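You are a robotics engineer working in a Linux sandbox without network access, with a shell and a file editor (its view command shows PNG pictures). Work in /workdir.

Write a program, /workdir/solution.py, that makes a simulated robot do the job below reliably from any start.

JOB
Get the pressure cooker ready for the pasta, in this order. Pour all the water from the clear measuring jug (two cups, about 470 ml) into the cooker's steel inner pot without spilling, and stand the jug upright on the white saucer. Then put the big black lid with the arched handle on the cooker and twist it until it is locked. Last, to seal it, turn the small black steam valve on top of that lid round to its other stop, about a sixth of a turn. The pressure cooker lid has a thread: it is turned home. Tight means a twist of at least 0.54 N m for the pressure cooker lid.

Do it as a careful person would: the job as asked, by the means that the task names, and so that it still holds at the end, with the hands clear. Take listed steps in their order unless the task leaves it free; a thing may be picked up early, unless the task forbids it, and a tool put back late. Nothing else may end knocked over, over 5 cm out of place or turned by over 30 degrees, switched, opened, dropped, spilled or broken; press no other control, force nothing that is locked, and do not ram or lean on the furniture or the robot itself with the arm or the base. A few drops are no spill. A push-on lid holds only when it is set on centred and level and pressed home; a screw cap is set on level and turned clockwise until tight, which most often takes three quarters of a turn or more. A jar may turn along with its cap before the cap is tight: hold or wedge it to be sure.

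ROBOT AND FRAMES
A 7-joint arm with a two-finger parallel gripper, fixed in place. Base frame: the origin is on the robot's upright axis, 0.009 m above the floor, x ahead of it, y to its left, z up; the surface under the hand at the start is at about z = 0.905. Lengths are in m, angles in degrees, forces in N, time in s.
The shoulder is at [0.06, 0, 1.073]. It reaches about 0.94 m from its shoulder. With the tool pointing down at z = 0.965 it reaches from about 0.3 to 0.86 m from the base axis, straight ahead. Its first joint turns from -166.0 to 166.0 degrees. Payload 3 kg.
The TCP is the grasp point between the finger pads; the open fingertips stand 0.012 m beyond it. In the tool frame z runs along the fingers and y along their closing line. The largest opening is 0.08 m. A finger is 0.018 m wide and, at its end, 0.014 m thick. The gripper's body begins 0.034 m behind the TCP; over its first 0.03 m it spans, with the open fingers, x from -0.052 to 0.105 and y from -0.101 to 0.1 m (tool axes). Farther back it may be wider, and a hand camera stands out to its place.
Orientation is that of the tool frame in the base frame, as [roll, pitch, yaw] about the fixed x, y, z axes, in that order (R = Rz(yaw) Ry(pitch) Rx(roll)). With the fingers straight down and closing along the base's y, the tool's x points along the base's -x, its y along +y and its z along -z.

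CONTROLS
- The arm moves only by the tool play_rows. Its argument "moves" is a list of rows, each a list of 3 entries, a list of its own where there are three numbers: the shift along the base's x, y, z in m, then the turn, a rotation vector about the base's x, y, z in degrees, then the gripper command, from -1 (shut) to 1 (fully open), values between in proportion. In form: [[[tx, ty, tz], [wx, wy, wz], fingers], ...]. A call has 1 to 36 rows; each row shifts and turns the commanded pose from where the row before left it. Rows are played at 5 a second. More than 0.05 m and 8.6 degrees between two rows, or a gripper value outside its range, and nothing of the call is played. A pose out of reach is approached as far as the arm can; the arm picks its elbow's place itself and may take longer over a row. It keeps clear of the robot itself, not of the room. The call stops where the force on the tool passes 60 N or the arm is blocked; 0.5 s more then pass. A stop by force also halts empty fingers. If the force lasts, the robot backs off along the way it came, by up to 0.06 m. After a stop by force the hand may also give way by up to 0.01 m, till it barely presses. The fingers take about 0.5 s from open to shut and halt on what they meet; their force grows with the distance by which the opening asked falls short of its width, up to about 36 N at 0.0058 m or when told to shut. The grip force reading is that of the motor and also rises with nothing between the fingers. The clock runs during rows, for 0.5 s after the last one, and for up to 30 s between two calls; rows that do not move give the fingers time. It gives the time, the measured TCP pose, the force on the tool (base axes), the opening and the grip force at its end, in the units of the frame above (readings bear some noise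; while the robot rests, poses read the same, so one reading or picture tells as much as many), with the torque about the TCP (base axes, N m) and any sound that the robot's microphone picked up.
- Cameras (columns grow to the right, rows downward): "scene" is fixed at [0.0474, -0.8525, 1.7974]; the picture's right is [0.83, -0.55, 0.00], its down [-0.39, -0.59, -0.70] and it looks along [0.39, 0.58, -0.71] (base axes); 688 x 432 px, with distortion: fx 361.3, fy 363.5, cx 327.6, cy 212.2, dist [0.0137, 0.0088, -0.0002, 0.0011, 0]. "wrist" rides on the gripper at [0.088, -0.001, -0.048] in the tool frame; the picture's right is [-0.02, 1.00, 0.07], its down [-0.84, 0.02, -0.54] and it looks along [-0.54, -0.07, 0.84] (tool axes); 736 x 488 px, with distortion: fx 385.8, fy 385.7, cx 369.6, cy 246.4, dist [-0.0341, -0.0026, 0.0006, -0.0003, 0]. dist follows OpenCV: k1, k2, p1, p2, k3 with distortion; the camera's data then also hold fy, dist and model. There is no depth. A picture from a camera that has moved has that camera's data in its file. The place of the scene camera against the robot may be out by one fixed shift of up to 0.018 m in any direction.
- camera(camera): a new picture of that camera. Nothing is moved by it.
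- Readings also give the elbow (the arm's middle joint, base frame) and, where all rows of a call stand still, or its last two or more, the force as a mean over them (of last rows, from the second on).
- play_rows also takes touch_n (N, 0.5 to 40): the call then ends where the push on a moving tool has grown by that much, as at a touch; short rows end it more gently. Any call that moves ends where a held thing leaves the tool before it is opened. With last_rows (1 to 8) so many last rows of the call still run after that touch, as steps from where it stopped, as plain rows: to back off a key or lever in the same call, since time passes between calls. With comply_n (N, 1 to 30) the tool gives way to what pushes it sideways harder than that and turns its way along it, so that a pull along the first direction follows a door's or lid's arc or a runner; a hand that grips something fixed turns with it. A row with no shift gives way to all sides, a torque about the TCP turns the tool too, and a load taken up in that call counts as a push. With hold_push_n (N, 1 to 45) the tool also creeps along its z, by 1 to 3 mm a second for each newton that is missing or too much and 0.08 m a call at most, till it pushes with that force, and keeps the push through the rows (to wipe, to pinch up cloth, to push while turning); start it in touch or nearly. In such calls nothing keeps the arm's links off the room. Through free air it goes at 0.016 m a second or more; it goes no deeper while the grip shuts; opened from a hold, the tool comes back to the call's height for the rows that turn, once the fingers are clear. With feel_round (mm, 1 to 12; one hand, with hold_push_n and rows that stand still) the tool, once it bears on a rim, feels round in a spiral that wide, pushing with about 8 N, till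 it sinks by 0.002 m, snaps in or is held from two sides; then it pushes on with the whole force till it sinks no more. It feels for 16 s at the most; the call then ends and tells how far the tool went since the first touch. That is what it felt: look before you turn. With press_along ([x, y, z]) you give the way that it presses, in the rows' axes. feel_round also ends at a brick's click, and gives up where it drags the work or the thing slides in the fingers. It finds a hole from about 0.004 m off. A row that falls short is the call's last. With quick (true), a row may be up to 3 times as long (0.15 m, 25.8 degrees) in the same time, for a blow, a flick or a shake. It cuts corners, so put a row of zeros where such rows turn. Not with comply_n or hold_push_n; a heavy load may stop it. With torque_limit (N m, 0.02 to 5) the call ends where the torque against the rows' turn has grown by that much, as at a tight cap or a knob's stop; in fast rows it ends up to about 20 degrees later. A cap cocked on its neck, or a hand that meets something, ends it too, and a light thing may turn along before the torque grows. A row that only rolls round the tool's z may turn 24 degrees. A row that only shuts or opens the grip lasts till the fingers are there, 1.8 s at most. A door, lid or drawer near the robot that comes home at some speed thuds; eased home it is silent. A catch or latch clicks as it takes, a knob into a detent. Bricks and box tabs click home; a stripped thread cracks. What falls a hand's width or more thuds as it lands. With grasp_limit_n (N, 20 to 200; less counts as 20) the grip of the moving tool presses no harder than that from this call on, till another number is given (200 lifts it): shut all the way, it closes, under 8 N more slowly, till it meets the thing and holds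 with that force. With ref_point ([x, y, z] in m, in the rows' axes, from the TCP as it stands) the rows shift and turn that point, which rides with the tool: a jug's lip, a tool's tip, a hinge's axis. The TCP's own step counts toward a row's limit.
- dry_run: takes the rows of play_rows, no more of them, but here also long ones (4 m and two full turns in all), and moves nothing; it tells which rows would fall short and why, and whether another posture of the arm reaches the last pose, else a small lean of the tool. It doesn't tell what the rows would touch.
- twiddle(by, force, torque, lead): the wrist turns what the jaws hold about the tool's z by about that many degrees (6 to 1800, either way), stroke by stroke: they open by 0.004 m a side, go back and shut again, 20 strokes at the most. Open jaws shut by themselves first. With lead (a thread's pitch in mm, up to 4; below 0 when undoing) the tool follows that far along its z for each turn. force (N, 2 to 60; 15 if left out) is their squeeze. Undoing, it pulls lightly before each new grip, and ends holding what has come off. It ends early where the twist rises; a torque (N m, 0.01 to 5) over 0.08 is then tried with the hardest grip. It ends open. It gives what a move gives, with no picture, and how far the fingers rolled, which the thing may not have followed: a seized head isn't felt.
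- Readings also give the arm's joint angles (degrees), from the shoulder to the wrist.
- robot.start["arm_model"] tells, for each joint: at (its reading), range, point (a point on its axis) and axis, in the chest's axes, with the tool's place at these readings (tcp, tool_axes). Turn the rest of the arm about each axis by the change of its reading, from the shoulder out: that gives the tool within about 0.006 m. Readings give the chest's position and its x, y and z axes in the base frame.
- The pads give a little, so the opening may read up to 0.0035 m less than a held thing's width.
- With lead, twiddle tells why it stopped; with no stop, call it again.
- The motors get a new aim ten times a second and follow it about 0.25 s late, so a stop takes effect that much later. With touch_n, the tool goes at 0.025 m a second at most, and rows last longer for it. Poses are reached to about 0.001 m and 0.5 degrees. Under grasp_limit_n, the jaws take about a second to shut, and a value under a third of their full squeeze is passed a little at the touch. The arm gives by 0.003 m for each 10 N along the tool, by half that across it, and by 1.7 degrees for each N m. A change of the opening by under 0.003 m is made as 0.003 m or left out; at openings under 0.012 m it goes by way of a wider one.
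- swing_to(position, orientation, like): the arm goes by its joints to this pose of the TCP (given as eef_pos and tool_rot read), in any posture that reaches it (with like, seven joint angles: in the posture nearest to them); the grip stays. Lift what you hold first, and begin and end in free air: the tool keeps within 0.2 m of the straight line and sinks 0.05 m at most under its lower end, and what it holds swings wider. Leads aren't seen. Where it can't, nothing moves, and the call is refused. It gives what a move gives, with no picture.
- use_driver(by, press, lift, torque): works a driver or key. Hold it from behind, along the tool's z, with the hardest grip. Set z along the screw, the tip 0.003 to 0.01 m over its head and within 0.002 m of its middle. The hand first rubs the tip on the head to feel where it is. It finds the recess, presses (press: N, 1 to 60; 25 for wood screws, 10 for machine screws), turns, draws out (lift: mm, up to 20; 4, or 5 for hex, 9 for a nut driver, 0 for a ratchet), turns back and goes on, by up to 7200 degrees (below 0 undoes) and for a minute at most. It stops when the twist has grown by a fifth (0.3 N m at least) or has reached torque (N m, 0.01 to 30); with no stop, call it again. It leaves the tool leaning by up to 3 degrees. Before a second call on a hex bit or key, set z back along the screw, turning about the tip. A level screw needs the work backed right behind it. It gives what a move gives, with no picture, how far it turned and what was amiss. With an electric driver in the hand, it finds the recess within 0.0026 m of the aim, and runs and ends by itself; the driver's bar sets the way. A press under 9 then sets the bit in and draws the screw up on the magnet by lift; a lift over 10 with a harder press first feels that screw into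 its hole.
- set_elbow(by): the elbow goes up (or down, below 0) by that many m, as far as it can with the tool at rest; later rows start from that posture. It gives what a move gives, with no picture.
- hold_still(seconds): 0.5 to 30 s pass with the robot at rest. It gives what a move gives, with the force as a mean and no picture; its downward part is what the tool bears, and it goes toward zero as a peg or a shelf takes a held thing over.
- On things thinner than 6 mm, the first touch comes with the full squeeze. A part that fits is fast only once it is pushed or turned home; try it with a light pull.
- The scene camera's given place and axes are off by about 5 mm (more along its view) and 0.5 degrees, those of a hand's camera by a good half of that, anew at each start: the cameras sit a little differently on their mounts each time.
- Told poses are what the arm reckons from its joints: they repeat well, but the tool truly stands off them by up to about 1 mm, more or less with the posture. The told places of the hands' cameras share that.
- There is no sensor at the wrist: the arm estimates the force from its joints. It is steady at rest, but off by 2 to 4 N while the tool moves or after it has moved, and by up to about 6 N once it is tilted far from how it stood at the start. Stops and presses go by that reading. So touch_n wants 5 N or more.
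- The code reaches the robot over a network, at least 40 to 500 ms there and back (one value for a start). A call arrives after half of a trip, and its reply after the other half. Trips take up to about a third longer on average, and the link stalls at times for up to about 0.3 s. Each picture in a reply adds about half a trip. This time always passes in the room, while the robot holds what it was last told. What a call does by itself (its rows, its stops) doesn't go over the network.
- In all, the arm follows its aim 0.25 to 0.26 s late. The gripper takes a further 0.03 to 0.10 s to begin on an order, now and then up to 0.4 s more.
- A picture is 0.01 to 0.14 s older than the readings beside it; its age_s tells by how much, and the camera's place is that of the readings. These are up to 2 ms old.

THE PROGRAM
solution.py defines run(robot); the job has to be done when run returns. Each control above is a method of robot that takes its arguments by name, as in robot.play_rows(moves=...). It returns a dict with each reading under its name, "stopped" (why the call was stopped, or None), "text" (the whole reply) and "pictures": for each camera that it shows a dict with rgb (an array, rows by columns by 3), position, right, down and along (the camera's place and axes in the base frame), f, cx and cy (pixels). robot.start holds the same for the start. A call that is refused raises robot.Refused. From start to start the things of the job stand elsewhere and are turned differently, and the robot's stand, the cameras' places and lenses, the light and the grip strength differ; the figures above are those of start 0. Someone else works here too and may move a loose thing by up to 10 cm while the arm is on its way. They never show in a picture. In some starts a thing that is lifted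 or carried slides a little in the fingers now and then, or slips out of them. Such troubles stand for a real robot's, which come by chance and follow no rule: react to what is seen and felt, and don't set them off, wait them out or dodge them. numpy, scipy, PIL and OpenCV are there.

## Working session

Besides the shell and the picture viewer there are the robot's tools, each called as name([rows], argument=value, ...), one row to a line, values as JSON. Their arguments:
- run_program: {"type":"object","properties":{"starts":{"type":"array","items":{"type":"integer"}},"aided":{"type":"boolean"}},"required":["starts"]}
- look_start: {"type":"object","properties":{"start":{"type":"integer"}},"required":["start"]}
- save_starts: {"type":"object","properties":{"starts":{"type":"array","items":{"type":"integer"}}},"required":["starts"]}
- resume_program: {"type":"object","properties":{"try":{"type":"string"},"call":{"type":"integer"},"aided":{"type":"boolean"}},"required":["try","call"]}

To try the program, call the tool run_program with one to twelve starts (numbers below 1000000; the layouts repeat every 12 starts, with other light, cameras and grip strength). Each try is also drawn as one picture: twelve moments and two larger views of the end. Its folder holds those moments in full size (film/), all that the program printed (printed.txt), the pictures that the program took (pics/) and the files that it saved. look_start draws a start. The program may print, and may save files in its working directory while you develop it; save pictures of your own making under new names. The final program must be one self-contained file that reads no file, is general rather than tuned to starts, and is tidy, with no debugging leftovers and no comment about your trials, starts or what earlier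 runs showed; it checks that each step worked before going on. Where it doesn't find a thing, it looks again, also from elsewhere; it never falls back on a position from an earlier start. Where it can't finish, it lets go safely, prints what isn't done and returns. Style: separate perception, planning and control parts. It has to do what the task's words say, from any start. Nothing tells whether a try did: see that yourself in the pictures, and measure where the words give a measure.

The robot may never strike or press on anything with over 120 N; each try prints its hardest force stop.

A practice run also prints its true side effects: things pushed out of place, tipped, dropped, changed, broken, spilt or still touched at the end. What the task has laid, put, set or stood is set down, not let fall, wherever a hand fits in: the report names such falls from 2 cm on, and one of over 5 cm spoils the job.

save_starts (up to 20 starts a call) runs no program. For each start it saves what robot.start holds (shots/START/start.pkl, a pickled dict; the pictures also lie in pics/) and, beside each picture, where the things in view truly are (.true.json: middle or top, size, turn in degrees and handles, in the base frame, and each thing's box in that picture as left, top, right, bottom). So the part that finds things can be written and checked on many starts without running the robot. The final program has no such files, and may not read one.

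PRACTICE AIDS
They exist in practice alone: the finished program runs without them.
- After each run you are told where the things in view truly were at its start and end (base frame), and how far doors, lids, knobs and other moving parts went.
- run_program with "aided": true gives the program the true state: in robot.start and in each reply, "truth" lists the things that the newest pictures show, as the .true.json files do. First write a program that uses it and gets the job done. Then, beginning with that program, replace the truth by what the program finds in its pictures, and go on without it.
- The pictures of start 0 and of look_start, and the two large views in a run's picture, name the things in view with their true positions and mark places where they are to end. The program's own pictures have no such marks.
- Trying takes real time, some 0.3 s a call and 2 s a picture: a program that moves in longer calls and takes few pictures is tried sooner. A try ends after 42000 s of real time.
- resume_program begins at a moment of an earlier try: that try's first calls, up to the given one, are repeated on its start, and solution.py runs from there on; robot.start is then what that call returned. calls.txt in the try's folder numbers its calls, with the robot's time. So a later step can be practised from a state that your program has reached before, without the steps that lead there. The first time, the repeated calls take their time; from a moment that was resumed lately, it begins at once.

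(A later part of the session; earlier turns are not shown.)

run_program(starts=[25,26,27,28,29,31,32,33,34,35,36])

```text
start 25: the program ran to its end; ended at 216 s after 106 calls; force stops 0; side effects: none; picture: runs/019_start25/film.png
truly, at the start (base frame, m): measuring jug middle [0.363, -0.061, 0.982], turned 84.0 degrees; inner pot middle [0.486, 0.288, 1.065], turned -39.0 degrees; saucer middle [0.433, -0.239, 0.92], turned -170.0 degrees; pressure cooker middle [0.483, 0.285, 1.025], turned -39.0 degrees; steam valve middle [0.878, 0.098, 0.98], turned to 0.0 degrees (shut 0.0, open 60.0); minus key middle [0.381, 0.221, 1.075], slid to -0.0 (shut 0.0, open 0.002); pressure key middle [0.384, 0.215, 1.04], slid to -0.0 (shut 0.0, open 0.002); plus key middle [0.442, 0.171, 1.075], slid to -0.0 (shut 0.0, open 0.002); saute key middle [0.407, 0.191, 1.04], slid to -0.0 (shut 0.0, open 0.002); stop key middle [0.393, 0.204, 1.014], slid to -0.0 (shut 0.0, open 0.002); warm key middle [0.436, 0.173, 1.04], slid to -0.0 (shut 0.0, open 0.002)
truly, at the end (base frame, m): measuring jug middle [0.421, -0.222, 0.994], turned 127.0 degrees; saucer middle [0.434, -0.239, 0.92], turned -170.0 degrees; pressure cooker middle [0.482, 0.285, 1.025], turned -40.0 degrees; steam valve middle [0.469, 0.217, 1.202], turned to 59.9 degrees (shut 0.0, open 60.0); pressure cooker lid middle [0.485, 0.288, 1.185], turned -138.0 degrees; minus key middle [0.378, 0.224, 1.075], slid to -0.0 (shut 0.0, open 0.002); plus key middle [0.438, 0.172, 1.075], slid to -0.0 (shut 0.0, open 0.002); saute key middle [0.404, 0.193, 1.04], slid to -0.0 (shut 0.0, open 0.002); pressure key middle [0.381, 0.218, 1.04], slid to -0.0 (shut 0.0, open 0.002);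 warm key middle [0.432, 0.175, 1.04], slid to -0.0 (shut 0.0, open 0.002); stop key middle [0.39, 0.207, 1.014], slid to -0.0 (shut 0.0, open 0.002); start key middle [0.42, 0.182, 1.014], slid to -0.0 (shut 0.0, open 0.002)
truly, parts that move: steam valve turns from 0 (shut) to 60 (open) degrees: 0 at the start, 0 to 59.9 on the way, 59.9 at the end; minus key slides from 0 (shut) to 2 (open) mm: -0 at the start, -0 to -0 on the way, -0 at the end; pressure key slides from 0 (shut) to 2 (open) mm: -0 at the start, -0 to -0 on the way, -0 at the end; plus key slides from 0 (shut) to 2 (open) mm: -0 at the start, -0 to -0 on the way, -0 at the end; saute key slides from 0 (shut) to 2 (open) mm: -0 at the start, -0 to -0 on the way, -0 at the end; stop key slides from 0 (shut) to 2 (open) mm: -0 at the start, -0 to -0 on the way, -0 at the end; warm key slides from 0 (shut) to 2 (open) mm: -0 at the start, -0 to -0 on the way, -0 at the end; start key slides from 0 (shut) to 2 (open) mm: -0 at the start, -0 to -0 on the way, -0 at the end

start 26: the program ran to its end; ended at 223 s after 105 calls; force stops 0; side effects: none; picture: runs/019_start26/film.png
truly, at the start (base frame, m): measuring jug middle [0.465, -0.117, 0.984], turned 136.0 degrees; inner pot middle [0.546, 0.185, 1.067], turned -45.0 degrees; saucer middle [0.315, -0.339, 0.921], turned -179.0 degrees; pressure cooker middle [0.543, 0.182, 1.026], turned -45.0 degrees; steam valve middle [0.916, -0.045, 0.982], turned to 0.0 degrees (shut 0.0, open 60.0); plus key middle [0.491, 0.073, 1.076], slid to -0.0 (shut 0.0, open 0.002); open pasta box front flap middle [0.573, -0.359, 1.119], turned to 125.0 degrees (shut 0.0, open 185.0); minus key middle [0.434, 0.128, 1.076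], slid to -0.0 (shut 0.0, open 0.002)
truly, at the end (base frame, m): measuring jug middle [0.309, -0.319, 0.995], turned 107.0 degrees; saucer middle [0.315, -0.34, 0.921], turned -179.0 degrees; pressure cooker middle [0.543, 0.181, 1.026], turned -46.0 degrees; steam valve middle [0.514, 0.119, 1.203], turned to 60.0 degrees (shut 0.0, open 60.0); pressure cooker lid middle [0.546, 0.184, 1.187], turned -152.0 degrees; minus key middle [0.433, 0.131, 1.076], slid to -0.0 (shut 0.0, open 0.002); plus key middle [0.488, 0.074, 1.076], slid to -0.0 (shut 0.0, open 0.002); pressure key middle [0.436, 0.125, 1.042], slid to -0.0 (shut 0.0, open 0.002); saute key middle [0.456, 0.098, 1.042], slid to -0.0 (shut 0.0, open 0.002); warm key middle [0.482, 0.077, 1.042], slid to -0.0 (shut 0.0, open 0.002); stop key middle [0.443, 0.113, 1.016], slid to -0.0 (shut 0.0, open 0.002); start key middle [0.47, 0.085, 1.016], slid to -0.0 (shut 0.0, open 0.002)
truly, parts that move: steam valve turns from 0 (shut) to 60 (open) degrees: 0 at the start, 0 to 60 on the way, 60 at the end; plus key slides from 0 (shut) to 2 (open) mm: -0 at the start, -0 to -0 on the way, -0 at the end; open pasta box front flap turns from 0 (shut) to 185 (open) degrees: 125 at the start, 125 to 125 on the way, 125 at the end; minus key slides from 0 (shut) to 2 (open) mm: -0 at the start, -0 to -0 on the way, -0 at the end; pressure key slides from 0 (shut) to 2 (open) mm: -0 at the start, -0 to -0 on the way, -0 at the end; saute key slides from 0 (shut) to 2 (open) mm: -0 at the start, -0 to -0 on the way, -0 at the end; warm key slides from 0 (shut) to 2 (open) mm: -0 at the start, -0 to -0 on the way, -0 at the end; stop key slides from 0 (shut) to 2 (open) mm: -0 at the start, -0 to -0 on the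 way, -0 at the end

start 27: the program ran to its end; ended at 230 s after 107 calls; force stops 0; side effects: none; picture: runs/019_start27/film.png
truly, at the start (base frame, m): measuring jug middle [0.357, -0.176, 0.984], turned -21.0 degrees; inner pot middle [0.504, 0.168, 1.066], turned -47.0 degrees; saucer middle [0.347, -0.347, 0.921], turned -92.0 degrees; pressure cooker middle [0.501, 0.166, 1.026], turned -47.0 degrees; steam valve middle [0.866, -0.075, 0.981], turned to 0.0 degrees (shut 0.0, open 60.0); open pasta box front flap middle [0.559, -0.345, 1.118], turned to 125.0 degrees (shut 0.0, open 185.0); open pasta box back flap middle [0.534, -0.409, 1.118], turned to 115.0 degrees (shut 0.0, open 185.0); plus key middle [0.445, 0.059, 1.076], slid to -0.0 (shut 0.0, open 0.002)
truly, at the end (base frame, m): measuring jug middle [0.34, -0.328, 0.995], turned 110.0 degrees; saucer middle [0.347, -0.347, 0.921], turned -92.0 degrees; pressure cooker middle [0.501, 0.166, 1.026], turned -47.0 degrees; steam valve middle [0.474, 0.102, 1.203], turned to 59.9 degrees (shut 0.0, open 60.0); pressure cooker lid middle [0.504, 0.168, 1.187], turned -150.0 degrees; minus key middle [0.391, 0.117, 1.076], slid to -0.0 (shut 0.0, open 0.002); plus key middle [0.445, 0.059, 1.076], slid to -0.0 (shut 0.0, open 0.002); pressure key middle [0.394, 0.111, 1.042], slid to -0.0 (shut 0.0, open 0.002); saute key middle [0.413, 0.083, 1.042], slid to -0.0 (shut 0.0, open 0.002); warm key middle [0.439, 0.062, 1.042], slid to -0.0 (shut 0.0, open 0.002); stop key middle [0.401, 0.099, 1.016], slid to -0.0 (shut 0.0, open 0.002); start key middle [0.427, 0.07, 1.016], slid to -0.0 (shut 0.0, open 0.002)
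truly, parts that move: steam valve turns from 0 (shut) to 60 (open) degrees: 0 at the start, 0 to 59.9 on the way, 59.9 at the end; open pasta box front flap turns from 0 (shut) to 185 (open) degrees: 125 at the start, 125 to 125 on the way, 125 at the end; open pasta box back flap turns from 0 (shut) to 185 (open) degrees: 115 at the start, 115 to 115 on the way, 115 at the end; plus key slides from 0 (shut) to 2 (open) mm: -0 at the start, -0 to -0 on the way, -0 at the end; minus key slides from 0 (shut) to 2 (open) mm: -0 at the start, -0 to -0 on the way, -0 at the end; pressure key slides from 0 (shut) to 2 (open) mm: -0 at the start, -0 to -0 on the way, -0 at the end; saute key slides from 0 (shut) to 2 (open) mm: -0 at the start, -0 to -0 on the way, -0 at the end; warm key slides from 0 (shut) to 2 (open) mm: -0 at the start, -0 to -0 on the way, -0 at the end

start 28: the program ran to its end; ended at 241 s after 107 calls; force stops 0; side effects: none; picture: runs/019_start28/film.png
truly, at the start (base frame, m): measuring jug middle [0.404, -0.112, 0.992], turned -41.0 degrees; inner pot middle [0.507, 0.203, 1.075], turned -40.0 degrees; saucer middle [0.433, -0.302, 0.93], turned -88.0 degrees; pressure cooker middle [0.504, 0.2, 1.035], turned -40.0 degrees; steam valve middle [0.894, 0.002, 0.99], turned to 0.0 degrees (shut 0.0, open 60.0); plus key middle [0.46, 0.087, 1.085], slid to -0.0 (shut 0.0, open 0.002); minus key middle [0.4, 0.138, 1.085], slid to -0.0 (shut 0.0, open 0.002); warm key middle [0.454, 0.089, 1.05], slid to -0.0 (shut 0.0, open 0.002); saute key middle [0.426, 0.108, 1.05], slid to -0.0 (shut 0.0, open 0.002); pressure key middle [0.403, 0.133, 1.05], slid to -0.0 (shut 0.0, open 0.002); start key middle [0.442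, 0.096, 1.024], slid to -0.0 (shut 0.0, open 0.002); stop key middle [0.412, 0.121, 1.024], slid to -0.0 (shut 0.0, open 0.002); open pasta box front flap middle [0.587, -0.321, 1.127], turned to 125.0 degrees (shut 0.0, open 185.0)
truly, at the end (base frame, m): measuring jug middle [0.423, -0.285, 1.004], turned 121.0 degrees; saucer middle [0.433, -0.302, 0.93], turned -88.0 degrees; pressure cooker middle [0.504, 0.2, 1.035], turned -40.0 degrees; steam valve middle [0.48, 0.135, 1.212], turned to 59.9 degrees (shut 0.0, open 60.0); pressure cooker lid middle [0.507, 0.203, 1.195], turned -147.0 degrees; minus key middle [0.4, 0.138, 1.085], slid to -0.0 (shut 0.0, open 0.002); plus key middle [0.46, 0.087, 1.085], slid to -0.0 (shut 0.0, open 0.002); pressure key middle [0.403, 0.133, 1.05], slid to -0.0 (shut 0.0, open 0.002); saute key middle [0.426, 0.108, 1.05], slid to -0.0 (shut 0.0, open 0.002); warm key middle [0.454, 0.09, 1.05], slid to -0.0 (shut 0.0, open 0.002); stop key middle [0.412, 0.122, 1.024], slid to -0.0 (shut 0.0, open 0.002); start key middle [0.442, 0.096, 1.024], slid to -0.0 (shut 0.0, open 0.002)
truly, parts that move: steam valve turns from 0 (shut) to 60 (open) degrees: 0 at the start, 0 to 59.9 on the way, 59.9 at the end; plus key slides from 0 (shut) to 2 (open) mm: -0 at the start, -0 to -0 on the way, -0 at the end; minus key slides from 0 (shut) to 2 (open) mm: -0 at the start, -0 to -0 on the way, -0 at the end; warm key slides from 0 (shut) to 2 (open) mm: -0 at the start, -0 to -0 on the way, -0 at the end; saute key slides from 0 (shut) to 2 (open) mm: -0 at the start, -0 to -0 on the way, -0 at the end; pressure key slides from 0 (shut) to 2 (open) mm: -0 at the start, -0 to -0 on the way, -0 at the end; start key slides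 from 0 (shut) to 2 (open) mm: -0 at the start, -0 to -0 on the way, -0 at the end; stop key slides from 0 (shut) to 2 (open) mm: -0 at the start, -0 to -0 on the way, -0 at the end

start 29: the program ran to its end; ended at 216 s after 106 calls; force stops 0; side effects: none; picture: runs/019_start29/film.png
truly, at the start (base frame, m): measuring jug middle [0.31, -0.22, 0.981], turned -170.0 degrees; inner pot middle [0.515, 0.109, 1.064], turned -44.0 degrees; saucer middle [0.387, -0.414, 0.919], turned -89.0 degrees; pressure cooker middle [0.512, 0.106, 1.024], turned -44.0 degrees; steam valve middle [0.889, -0.114, 0.979], turned to 0.0 degrees (shut 0.0, open 60.0); plus key middle [0.462, -0.004, 1.074], slid to -0.0 (shut 0.0, open 0.002); open pasta box front flap middle [0.551, -0.437, 1.116], turned to 125.0 degrees (shut 0.0, open 185.0); minus key middle [0.404, 0.051, 1.074], slid to -0.0 (shut 0.0, open 0.002); warm key middle [0.456, -0.001, 1.039], slid to -0.0 (shut 0.0, open 0.002); saute key middle [0.429, 0.019, 1.039], slid to -0.0 (shut 0.0, open 0.002)
truly, at the end (base frame, m): measuring jug middle [0.381, -0.395, 0.993], turned 108.0 degrees; saucer middle [0.387, -0.414, 0.919], turned -89.0 degrees; pressure cooker middle [0.512, 0.106, 1.024], turned -44.0 degrees; steam valve middle [0.476, 0.047, 1.201], turned to 60.0 degrees (shut 0.0, open 60.0); pressure cooker lid middle [0.515, 0.109, 1.184], turned -158.0 degrees; minus key middle [0.404, 0.051, 1.074], slid to -0.0 (shut 0.0, open 0.002); plus key middle [0.462, -0.004, 1.074], slid to -0.0 (shut 0.0, open 0.002); pressure key middle [0.408, 0.045, 1.039], slid to -0.0 (shut 0.0, open 0.002); saute key middle [0.429, 0.019, 1.039], slid to -0.0 (shut 0.0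, open 0.002); warm key middle [0.456, -0.001, 1.039], slid to -0.0 (shut 0.0, open 0.002); stop key middle [0.415, 0.033, 1.013], slid to -0.0 (shut 0.0, open 0.002); start key middle [0.444, 0.006, 1.013], slid to -0.0 (shut 0.0, open 0.002)
truly, parts that move: steam valve turns from 0 (shut) to 60 (open) degrees: 0 at the start, 0 to 60 on the way, 60 at the end; plus key slides from 0 (shut) to 2 (open) mm: -0 at the start, -0 to -0 on the way, -0 at the end; open pasta box front flap turns from 0 (shut) to 185 (open) degrees: 125 at the start, 125 to 125 on the way, 125 at the end; minus key slides from 0 (shut) to 2 (open) mm: -0 at the start, -0 to -0 on the way, -0 at the end; warm key slides from 0 (shut) to 2 (open) mm: -0 at the start, -0 to -0 on the way, -0 at the end; saute key slides from 0 (shut) to 2 (open) mm: -0 at the start, -0 to -0 on the way, -0 at the end; pressure key slides from 0 (shut) to 2 (open) mm: -0 at the start, -0 to -0 on the way, -0 at the end; stop key slides from 0 (shut) to 2 (open) mm: -0 at the start, -0 to -0 on the way, -0 at the end

start 31: the program ran to its end; ended at 235 s after 106 calls; force stops 0; side effects: none; picture: runs/019_start31/film.png
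truly, at the start (base frame, m): measuring jug middle [0.451, -0.15, 0.99], turned -5.0 degrees; inner pot middle [0.518, 0.167, 1.073], turned -46.0 degrees; saucer middle [0.366, -0.332, 0.927], turned -176.0 degrees; pressure cooker middle [0.515, 0.164, 1.033], turned -46.0 degrees; steam valve middle [0.881, -0.074, 0.988], turned to 0.0 degrees (shut 0.0, open 60.0); open pasta box front flap middle [0.507, -0.367, 1.125], turned to 125.0 degrees (shut 0.0, open 185.0); open pasta box back flap middle [0.568, -0.398, 1.125], turned to 115.0 degrees (shut 0.0, open 185.0); plus key middle [0.459, 0.057, 1.082], slid to -0.0 (shut 0.0, open 0.002); warm key middle [0.454, 0.06, 1.048], slid to -0.0 (shut 0.0, open 0.002); minus key middle [0.405, 0.114, 1.082], slid to -0.0 (shut 0.0, open 0.002); saute key middle [0.428, 0.081, 1.048], slid to -0.0 (shut 0.0, open 0.002)
truly, at the end (base frame, m): measuring jug middle [0.359, -0.313, 1.002], turned 112.0 degrees; saucer middle [0.366, -0.332, 0.927], turned -176.0 degrees; pressure cooker middle [0.515, 0.164, 1.033], turned -46.0 degrees; steam valve middle [0.487, 0.101, 1.209], turned to 59.9 degrees (shut 0.0, open 60.0); pressure cooker lid middle [0.518, 0.167, 1.193], turned -151.0 degrees; minus key middle [0.405, 0.114, 1.082], slid to -0.0 (shut 0.0, open 0.002); plus key middle [0.46, 0.056, 1.082], slid to -0.0 (shut 0.0, open 0.002); pressure key middle [0.408, 0.108, 1.048], slid to -0.0 (shut 0.0, open 0.002); saute key middle [0.428, 0.081, 1.048], slid to -0.0 (shut 0.0, open 0.002); warm key middle [0.454, 0.06, 1.048], slid to -0.0 (shut 0.0, open 0.002); stop key middle [0.415, 0.096, 1.022], slid to -0.0 (shut 0.0, open 0.002); start key middle [0.442, 0.068, 1.022], slid to -0.0 (shut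 0.0, open 0.002)
truly, parts that move: steam valve turns from 0 (shut) to 60 (open) degrees: 0 at the start, 0 to 59.9 on the way, 59.9 at the end; open pasta box front flap turns from 0 (shut) to 185 (open) degrees: 125 at the start, 125 to 125 on the way, 125 at the end; open pasta box back flap turns from 0 (shut) to 185 (open) degrees: 115 at the start, 115 to 115 on the way, 115 at the end; plus key slides from 0 (shut) to 2 (open) mm: -0 at the start, -0 to -0 on the way, -0 at the end; warm key slides from 0 (shut) to 2 (open) mm: -0 at the start, -0 to -0 on the way, -0 at the end; minus key slides from 0 (shut) to 2 (open) mm: -0 at the start, -0 to -0 on the way, -0 at the end; saute key slides from 0 (shut) to 2 (open) mm: -0 at the start, -0 to -0 on the way, -0 at the end; pressure key slides from 0 (shut) to 2 (open) mm: -0 at the start, -0 to -0 on the way, -0 at the end

start 32: the program ran to its end; ended at 213 s after 108 calls; force stops 0; side effects: none; picture: runs/019_start32/film.png
truly, at the start (base frame, m): measuring jug middle [0.251, -0.33, 0.994], turned -104.0 degrees; inner pot middle [0.554, -0.211, 1.077], turned -92.0 degrees; saucer middle [0.019, -0.397, 0.931], turned 43.0 degrees; pressure cooker middle [0.55, -0.211, 1.037], turned -92.0 degrees; steam valve middle [0.64, -0.638, 0.992], turned to 0.0 degrees (shut 0.0, open 60.0); minus key middle [0.437, -0.168, 1.086], slid to -0.0 (shut 0.0, open 0.002); plus key middle [0.434, -0.247, 1.086], slid to -0.0 (shut 0.0, open 0.002); saute key middle [0.429, -0.208, 1.052], slid to -0.0 (shut 0.0, open 0.002)
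truly, at the end (base frame, m): measuring jug middle [0.028, -0.379, 1.005], turned 64.0 degrees; saucer middle [0.019, -0.397, 0.931], turned 42.0 degrees; pressure cooker middle [0.549, -0.211, 1.037], turned -99.0 degrees; steam valve middle [0.483, -0.23, 1.213], turned to 59.9 degrees (shut 0.0, open 60.0); pressure cooker lid middle [0.553, -0.211, 1.197], turned 159.0 degrees; minus key middle [0.442, -0.154, 1.086], slid to -0.0 (shut 0.0, open 0.002); plus key middle [0.43, -0.232, 1.086], slid to -0.0 (shut 0.0, open 0.002); saute key middle [0.43, -0.192, 1.052], slid to -0.0 (shut 0.0, open 0.002); pressure key middle [0.44, -0.16, 1.052], slid to -0.0 (shut 0.0, open 0.002); warm key middle [0.429, -0.226, 1.052], slid to -0.0 (shut 0.0, open 0.002); stop key middle [0.435, -0.173, 1.026], slid to -0.0 (shut 0.0, open 0.002); start key middle [0.428, -0.211, 1.026], slid to -0.0 (shut 0.0, open 0.002)
truly, parts that move: steam valve turns from 0 (shut) to 60 (open) degrees: 0 at the start, 0 to 59.9 on the way, 59.9 at the end; minus key slides from 0 (shut) to 2 (open) mm: -0 at the start, -0 to -0 on the way, -0 at the end; plus key slides from 0 (shut) to 2 (open) mm: -0 at the start, -0 to -0 on the way, -0 at the end; saute key slides from 0 (shut) to 2 (open) mm: -0 at the start, -0 to -0 on the way, -0 at the end; pressure key slides from 0 (shut) to 2 (open) mm: -0 at the start, -0 to -0 on the way, -0 at the end; warm key slides from 0 (shut) to 2 (open) mm: -0 at the start, -0 to -0 on the way, -0 at the end; stop key slides from 0 (shut) to 2 (open) mm: -0 at the start, -0 to -0 on the way, -0 at the end; start key slides from 0 (shut) to 2 (open) mm: -0 at the start, -0 to -0 on the way, -0 at the end

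start 33: the program ran to its end; ended at 238 s after 105 calls; force stops 0; side effects: none; picture: runs/019_start33/film.png
truly, at the start (base frame, m): measuring jug middle [0.436, -0.094, 0.989], turned 3.0 degrees; inner pot middle [0.53, 0.191, 1.071], turned -48.0 degrees; saucer middle [0.322, -0.292, 0.926], turned 161.0 degrees; pressure cooker middle [0.527, 0.189, 1.031], turned -48.0 degrees; steam valve middle [0.887, -0.059, 0.986], turned to 0.0 degrees (shut 0.0, open 60.0); open pasta box front flap middle [0.556, -0.339, 1.123], turned to 125.0 degrees (shut 0.0, open 185.0); open pasta box back flap middle [0.545, -0.407, 1.123], turned to 115.0 degrees (shut 0.0, open 185.0)
truly, at the end (base frame, m): measuring jug middle [0.314, -0.272, 1.0], turned 112.0 degrees; saucer middle [0.322, -0.292, 0.926], turned 161.0 degrees; pressure cooker middle [0.527, 0.189, 1.031], turned -48.0 degrees; steam valve middle [0.502, 0.124, 1.208], turned to 60.0 degrees (shut 0.0, open 60.0); pressure cooker lid middle [0.53, 0.192, 1.192], turned -148.0 degrees; minus key middle [0.415, 0.142, 1.081], slid to -0.0 (shut 0.0, open 0.002); plus key middle [0.468, 0.083, 1.081], slid to -0.0 (shut 0.0, open 0.002); pressure key middle [0.418, 0.136, 1.047], slid to -0.0 (shut 0.0, open 0.002); saute key middle [0.437, 0.108, 1.047], slid to -0.0 (shut 0.0, open 0.002); warm key middle [0.463, 0.086, 1.047], slid to -0.0 (shut 0.0, open 0.002); stop key middle [0.425, 0.124, 1.021], slid to -0.0 (shut 0.0, open 0.002); start key middle [0.451, 0.095, 1.021], slid to -0.0 (shut 0.0, open 0.002)
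truly, parts that move: steam valve turns from 0 (shut) to 60 (open) degrees: 0 at the start, 0 to 60 on the way, 60 at the end; open pasta box front flap turns from 0 (shut) to 185 (open) degrees: 125 at the start, 125 to 125 on the way, 125 at the end; open pasta box back flap turns from 0 (shut) to 185 (open) degrees: 115 at the start, 115 to 115 on the way, 115 at the end; minus key slides from 0 (shut) to 2 (open) mm: -0 at the start, -0 to -0 on the way, -0 at the end; plus key slides from 0 (shut) to 2 (open) mm: -0 at the start, -0 to -0 on the way, -0 at the end; pressure key slides from 0 (shut) to 2 (open) mm: -0 at the start, -0 to -0 on the way, -0 at the end; saute key slides from 0 (shut) to 2 (open) mm: -0 at the start, -0 to -0 on the way, -0 at the end; warm key slides from 0 (shut) to 2 (open) mm: -0 at the start, -0 to -0 on the way, -0 at the end

start 34: the program ran to its end; ended at 250 s after 118 calls; force stops 0; side effects: spilled 42 ml or g; pasta box was pushed out of place; cup measure was pushed out of place; something was spilt; picture: runs/019_start34/film.png
truly, at the start (base frame, m): measuring jug middle [0.202, -0.344, 0.997], turned 67.0 degrees; inner pot middle [0.519, -0.2, 1.079], turned -87.0 degrees; saucer middle [0.065, -0.489, 0.934], turned -132.0 degrees; pressure cooker middle [0.516, -0.2, 1.039], turned -87.0 degrees; steam valve middle [0.635, -0.62, 0.994], turned to 0.0 degrees (shut 0.0, open 60.0); minus key middle [0.399, -0.166, 1.089], slid to -0.0 (shut 0.0, open 0.002); plus key middle [0.403, -0.245, 1.089], slid to -0.0 (shut 0.0, open 0.002); pressure key middle [0.398, -0.172, 1.054], slid to -0.0 (shut 0.0, open 0.002); saute key middle [0.395, -0.206, 1.054], slid to -0.0 (shut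 0.0, open 0.002); warm key middle [0.401, -0.239, 1.054], slid to -0.0 (shut 0.0, open 0.002); stop key middle [0.395, -0.186, 1.028], slid to -0.0 (shut 0.0, open 0.002); start key middle [0.397, -0.225, 1.028], slid to -0.0 (shut 0.0, open 0.002)
truly, at the end (base frame, m): measuring jug middle [0.259, -0.624, 0.997], turned 170.0 degrees; inner pot middle [0.519, -0.2, 1.079], turned -87.0 degrees; saucer middle [0.065, -0.489, 0.934], turned -132.0 degrees; pressure cooker middle [0.516, -0.2, 1.039], turned -87.0 degrees; steam valve middle [0.635, -0.62, 0.994], turned to 0.0 degrees (shut 0.0, open 60.0); open pasta box back flap middle [0.138, -0.641, 1.131], turned to 115.8 degrees (shut 0.0, open 185.0); open pasta box front flap middle [0.106, -0.579, 1.131], turned to 126.5 degrees (shut 0.0, open 185.0); water bottle cap middle [0.337, -0.79, 1.125], turned -118.0 degrees; red measuring cup middle [0.449, -0.539, 0.955], turned -91.0 degrees; open pasta box middle [0.123, -0.611, 1.016], turned -153.0 degrees; plus key middle [0.403, -0.245, 1.089], slid to -0.0 (shut 0.0, open 0.002); blue water bottle middle [0.337, -0.79, 1.023], turned -118.0 degrees; warm key middle [0.401, -0.239, 1.054], slid to -0.0 (shut 0.0, open 0.002); tumbler lid middle [0.494, -0.831, 1.101], turned -130.0 degrees; start key middle [0.397, -0.225, 1.028], slid to -0.0 (shut 0.0, open 0.002); saute key middle [0.395, -0.206, 1.054], slid to -0.0 (shut 0.0, open 0.002)
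truly, parts that move: steam valve turns from 0 (shut) to 60 (open) degrees: 0 at the start, 0 to 0 on the way, 0 at the end; minus key slides from 0 (shut) to 2 (open) mm: -0 at the start, -0 to -0 on the way, -0 at the end; plus key slides from 0 (shut) to 2 (open) mm: -0 at the start, -0 to -0 on the way, -0 at the end; pressure key slides from 0 (shut) to 2 (open) mm: -0 at the start, -0 to -0 on the way, -0 at the end; saute key slides from 0 (shut) to 2 (open) mm: -0 at the start, -0 to -0 on the way, -0 at the end; warm key slides from 0 (shut) to 2 (open) mm: -0 at the start, -0 to -0 on the way, -0 at the end; stop key slides from 0 (shut) to 2 (open) mm: -0 at the start, -0 to -0 on the way, -0 at the end; start key slides from 0 (shut) to 2 (open) mm: -0 at the start, -0 to -0 on the way, -0 at the end

start 35: the program ran to its end; ended at 225 s after 107 calls; force stops 0; side effects: none; picture: runs/019_start35/film.png
truly, at the start (base frame, m): measuring jug middle [0.18, -0.374, 0.984], turned 152.0 degrees; inner pot middle [0.534, -0.246, 1.067], turned -88.0 degrees; saucer middle [0.077, -0.532, 0.922], turned -133.0 degrees; pressure cooker middle [0.53, -0.246, 1.027], turned -88.0 degrees; steam valve middle [0.647, -0.667, 0.982], turned to 0.0 degrees (shut 0.0, open 60.0); minus key middle [0.414, -0.211, 1.077], slid to -0.0 (shut 0.0, open 0.002); plus key middle [0.417, -0.29, 1.077], slid to -0.0 (shut 0.0, open 0.002); pressure key middle [0.413, -0.217, 1.042], slid to -0.0 (shut 0.0, open 0.002); saute key middle [0.409, -0.251, 1.042], slid to -0.0 (shut 0.0, open 0.002); warm key middle [0.415, -0.284, 1.042], slid to -0.0 (shut 0.0, open 0.002); stop key middle [0.41, -0.231, 1.016], slid to -0.0 (shut 0.0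, open 0.002); kettle plug middle [0.73, 0.177, 1.171], turned -43.0 degrees; start key middle [0.411, -0.27, 1.016], slid to -0.0 (shut 0.0, open 0.002); kettle lid middle [0.805, -0.014, 1.126], turned to -0.0 degrees (shut 0.0, open 82.0)
truly, at the end (base frame, m): measuring jug middle [0.084, -0.513, 0.996], turned 72.0 degrees; saucer middle [0.077, -0.533, 0.922], turned -133.0 degrees; pressure cooker middle [0.53, -0.246, 1.027], turned -88.0 degrees; steam valve middle [0.464, -0.267, 1.203], turned to 60.0 degrees (shut 0.0, open 60.0); pressure cooker lid middle [0.534, -0.246, 1.187], turned 161.0 degrees; minus key middle [0.415, -0.21, 1.077], slid to -0.0 (shut 0.0, open 0.002); plus key middle [0.417, -0.289, 1.077], slid to -0.0 (shut 0.0, open 0.002); pressure key middle [0.413, -0.217, 1.042], slid to -0.0 (shut 0.0, open 0.002); saute key middle [0.409, -0.25, 1.042], slid to -0.0 (shut 0.0, open 0.002); warm key middle [0.415, -0.283, 1.042], slid to -0.0 (shut 0.0, open 0.002); stop key middle [0.41, -0.231, 1.016], slid to -0.0 (shut 0.0, open 0.002); start key middle [0.412, -0.27, 1.016], slid to -0.0 (shut 0.0, open 0.002)
truly, parts that move: steam valve turns from 0 (shut) to 60 (open) degrees: 0 at the start, 0 to 60 on the way, 60 at the end; minus key slides from 0 (shut) to 2 (open) mm: -0 at the start, -0 to -0 on the way, -0 at the end; plus key slides from 0 (shut) to 2 (open) mm: -0 at the start, -0 to -0 on the way, -0 at the end; pressure key slides from 0 (shut) to 2 (open) mm: -0 at the start, -0 to -0 on the way, -0 at the end; saute key slides from 0 (shut) to 2 (open) mm: -0 at the start, -0 to -0 on the way, -0 at the end; warm key slides from 0 (shut) to 2 (open) mm: -0 at the start, -0 to -0 on the way, -0 at the end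; stop key slides from 0 (shut) to 2 (open) mm: -0 at the start, -0 to -0 on the way, -0 at the end; start key slides from 0 (shut) to 2 (open) mm: -0 at the start, -0 to -0 on the way, -0 at the end

start 36: the program ran to its end; ended at 377 s after 142 calls; force stops 0; side effects: none; picture: runs/019_start36/film.png
truly, at the start (base frame, m): measuring jug middle [0.216, -0.258, 0.977], turned 92.0 degrees; inner pot middle [0.59, -0.153, 1.06], turned -83.0 degrees; saucer middle [0.157, -0.474, 0.915], turned -128.0 degrees; pressure cooker middle [0.586, -0.153, 1.02], turned -83.0 degrees; steam valve middle [0.736, -0.563, 0.975], turned to 0.0 degrees (shut 0.0, open 60.0); open pasta box front flap middle [0.295, -0.567, 1.112], turned to 125.0 degrees (shut 0.0, open 185.0); open pasta box back flap middle [0.276, -0.633, 1.112], turned to 115.0 degrees (shut 0.0, open 185.0)
truly, at the end (base frame, m): measuring jug middle [0.222, -0.247, 0.977], turned 97.0 degrees; inner pot middle [0.59, -0.153, 1.06], turned -83.0 degrees; saucer middle [0.157, -0.474, 0.915], turned -128.0 degrees; pressure cooker middle [0.586, -0.153, 1.02], turned -83.0 degrees; steam valve middle [0.736, -0.563, 0.975], turned to 0.0 degrees (shut 0.0, open 60.0); minus key middle [0.468, -0.127, 1.07], slid to -0.0 (shut 0.0, open 0.002); plus key middle [0.477, -0.206, 1.07], slid to -0.0 (shut 0.0, open 0.002); saute key middle [0.466, -0.167, 1.035], slid to -0.0 (shut 0.0, open 0.002); pressure key middle [0.466, -0.133, 1.035], slid to -0.0 (shut 0.0, open 0.002); warm key middle [0.474, -0.2, 1.035], slid to -0.0 (shut 0.0, open 0.002); stop key middle [0.465, -0.147, 1.009], slid to -0.0 (shut 0.0, open 0.002); start key middle [0.469, -0.186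, 1.009], slid to -0.0 (shut 0.0, open 0.002); open pasta box front flap middle [0.295, -0.567, 1.112], turned to 125.0 degrees (shut 0.0, open 185.0)
truly, parts that move: steam valve turns from 0 (shut) to 60 (open) degrees: 0 at the start, 0 to 0 on the way, 0 at the end; open pasta box front flap turns from 0 (shut) to 185 (open) degrees: 125 at the start, 125 to 125 on the way, 125 at the end; open pasta box back flap turns from 0 (shut) to 185 (open) degrees: 115 at the start, 115 to 115 on the way, 115 at the end; minus key slides from 0 (shut) to 2 (open) mm: -0 at the start, -0 to -0 on the way, -0 at the end; plus key slides from 0 (shut) to 2 (open) mm: -0 at the start, -0 to -0 on the way, -0 at the end; pressure key slides from 0 (shut) to 2 (open) mm: -0 at the start, -0 to -0 on the way, -0 at the end; saute key slides from 0 (shut) to 2 (open) mm: -0 at the start, -0 to -0 on the way, -0 at the end; warm key slides from 0 (shut) to 2 (open) mm: -0 at the start, -0 to -0 on the way, -0 at the end
```

```bash
cd /workdir; dev/summ 019
```

```text
019_start25 grip 52.0 pot.99 pot1 cal.96 | sauc1 | jug.55 jug.79 jug.53 ojug.69 fjug.62 fjug.57 pot.97 pot.89 pot.90 sup0.99 [ 0.6 0. -0.2 0.5] 0.96 | sauc.99 sauc.94 sauc.99 jug.80 | lid.56 lid.75 pot.99 lid.67 flid.73 pot.33 flid.53 lid.77 | <tq> | flid.66 valve.75@-2 flid.62 valve.72@52 <101:click> flid.61 valve.56@60 | |
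019_start26 grip 44.7 pot1 pot1 cal1 | sauc1 | jug.83 jug.75 ojug.72 fjug.69 fjug.57 pot.81 pot.83 pot.94 sup0.98 [ 4. 0.3 -0.3 0. ] 0.96 | sauc.94 sauc.91 sauc.99 jug.86 | lid.33 lid.83 pot1 lid.71 flid.72 pot.41 flid.51 lid.73 | | flid.63 valve.75@-3 flid.60 valve.75@51 <100:click> flid.62 valve.62@60 | |
019_start27 grip 59.2 pot.91 pot1 cal.97 | sauc.95 | jug.70 jug.79 ojug.85 fjug.66 fjug.73 pot.99 pot.81 pot.96 sup0.97 [0.4 0.2 0.4 0.1] 0.93 | sauc.96 sauc.92 sauc.99 jug.89 | lid.56 lid.67 pot1 lid.71 flid.73 pot.96 flid.56 pot.38 <FEEL> lid.73 | <tq> | flid.64 valve.64@-2 flid.63 valve.58@51 <102:click> flid.60 valve.69@60 | |
019_start28 grip 45.7 pot.96 pot1 cal1 | sauc1 | jug.75 jug.85 ojug.78 fjug.62 fjug.52 pot.81 pot1 pot1 sup0.94 [ 1.4 -0.3 -0.2 0. ] 0.93 | sauc.99 sauc1 sauc.99 jug.86 | lid.50 lid.67 pot.99 lid.67 flid.68 pot1 flid.59 pot.26 lid.80 | <tq> | flid.68 valve.64@-3 flid.68 valve.64@50 <102:click> flid.66 valve.50@60 | |
019_start29 grip 37.6 pot.93 pot1 cal.97 | sauc1 | jug.87 jug.84 ojug.79 fjug.75 fjug.76 pot.85 pot.86 pot.81 sup0.93 [ 4.2 -0.3 0.6 -0.2] 0.94 | sauc.99 sauc.88 sauc.97 jug.87 | lid.65 pot1 lid.69 flid.73 pot.79 flid.40 pot.35 lid.69 | <tq> | flid.63 valve.61@-2 flid.66 valve.67@52 <101:click> flid.64 valve.69@61 | |
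019_start31 grip 41.3 pot.99 pot1 cal.99 | sauc1 | jug.76 jug.77 ojug.77 fjug.66 fjug.56 pot.81 pot.60 pot.62 sup0.97 [ 2.1 0.1 -0.2 0.4] 0.96 | sauc.97 sauc.79 sauc1 jug.87 | lid.53 lid.57 pot1 lid.66 flid.67 pot.62 flid.50 pot.49 lid.78 | <tq> | flid.64 valve.72@-2 flid.62 valve.50@54 <101:click> flid.62 valve.69@60 | |
019_start32 grip 67.2 pot.89 pot1 cal1 | sauc1 | jug.75 jug.72 ojug.73 fjug.65 fjug.56 pot.86 pot1 pot1 sup1.0 [0.7 0.2 0.3 0.3] 0.98 | sauc.96 sauc.88 sauc.94 jug.79 | lid.45 lid.77 pot1 lid.69 flid.71 pot.76 flid.48 pot.31 lid.79 | <tq> | flid.67 valve.72@-2 flid.64 valve.67@50 <103:click> flid.66 valve.53@60 | |
019_start33 grip 56.9 pot.99 pot1 cal.99 | sauc1 | jug.72 jug.73 ojug.76 fjug.75 fjug.57 pot.97 pot1 pot1 sup0.92 [ 0.2 -0.2 0.3 -0. ] 0.96 | sauc.94 sauc1 sauc1 jug.92 | lid.62 pot.99 lid.70 flid.73 pot1 flid.48 pot.32 lid.75 | <tq> | flid.61 valve.58@-2 flid.60 valve.64@48 <100:click> flid.62 valve.64@61 | |
019_start34 grip 30.6 pot.93 pot1 cal.99 | sauc1 | jug.59 jug.84 jug.53 ojug.64 fjug.58 fjug.65 
  !!Setback: a pose was out of reach.
 jug.69 jug.68 ojug.74 fjug.69 fjug.66 
  !!Setback: a pose was out of reach.
 jug.71 jug.73 ojug.69 fjug.61 fjug.36 TRACKFAIL 
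  !!Setback: a pose was out of reach.
 jug.76 jug.51 ojug.30 
  !!Setback: the views of the jug don't agree.
 jug.61 jug.36 jug.64 ojug.45 
  !!Setback: the views of the jug don't agree.
 
  !!Gave up: the views of the jug don't agree. Not done: pour the water into the pot; stand the jug on the saucer; put the lid on; twist the lid tight; tu

019_start35 grip 58.3 pot1 pot1 cal.99 | sauc1 | jug.77 jug.86 ojug.81 fjug.77 fjug.70 pot.99 pot.74 pot.86 sup1.0 [ 1. -0.1 0.1 0.2] 0.98 | sauc1 sauc.91 sauc1 jug.87 | lid.46 lid.82 pot1 lid.69 flid.71 pot.64 flid.58 pot.37 lid.69 | <tq> | flid.68 valve.67@-3 flid.67 valve.64@52 <102:click> flid.66 valve.55@60 | |
019_start36 grip 43.0 pot.99 pot1 cal.99 | sauc1 | jug.70 jug.78 ojug.86 fjug.75 fjug.70 
  !!Setback: a pose was out of reach.
 jug.77 jug.79 ojug.85 fjug.74 fjug.65 
  !!Setback: a pose was out of reach.
 jug.76 jug.82 ojug.87 fjug.78 fjug.71 
  !!Setback: a pose was out of reach.
 jug.82 jug.80 ojug.87 fjug.72 fjug.59 
  !!Setback: a pose was out of reach.
 jug.83 jug.82 ojug.87 fjug.74 fjug.60 
  !!Setback: a pose was out of reach.
 
  !!Gave up: a pose was out of reach. Not done: pour the water into the pot; stand the jug on the saucer; put the lid on; twist the lid tight; turn the st
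```

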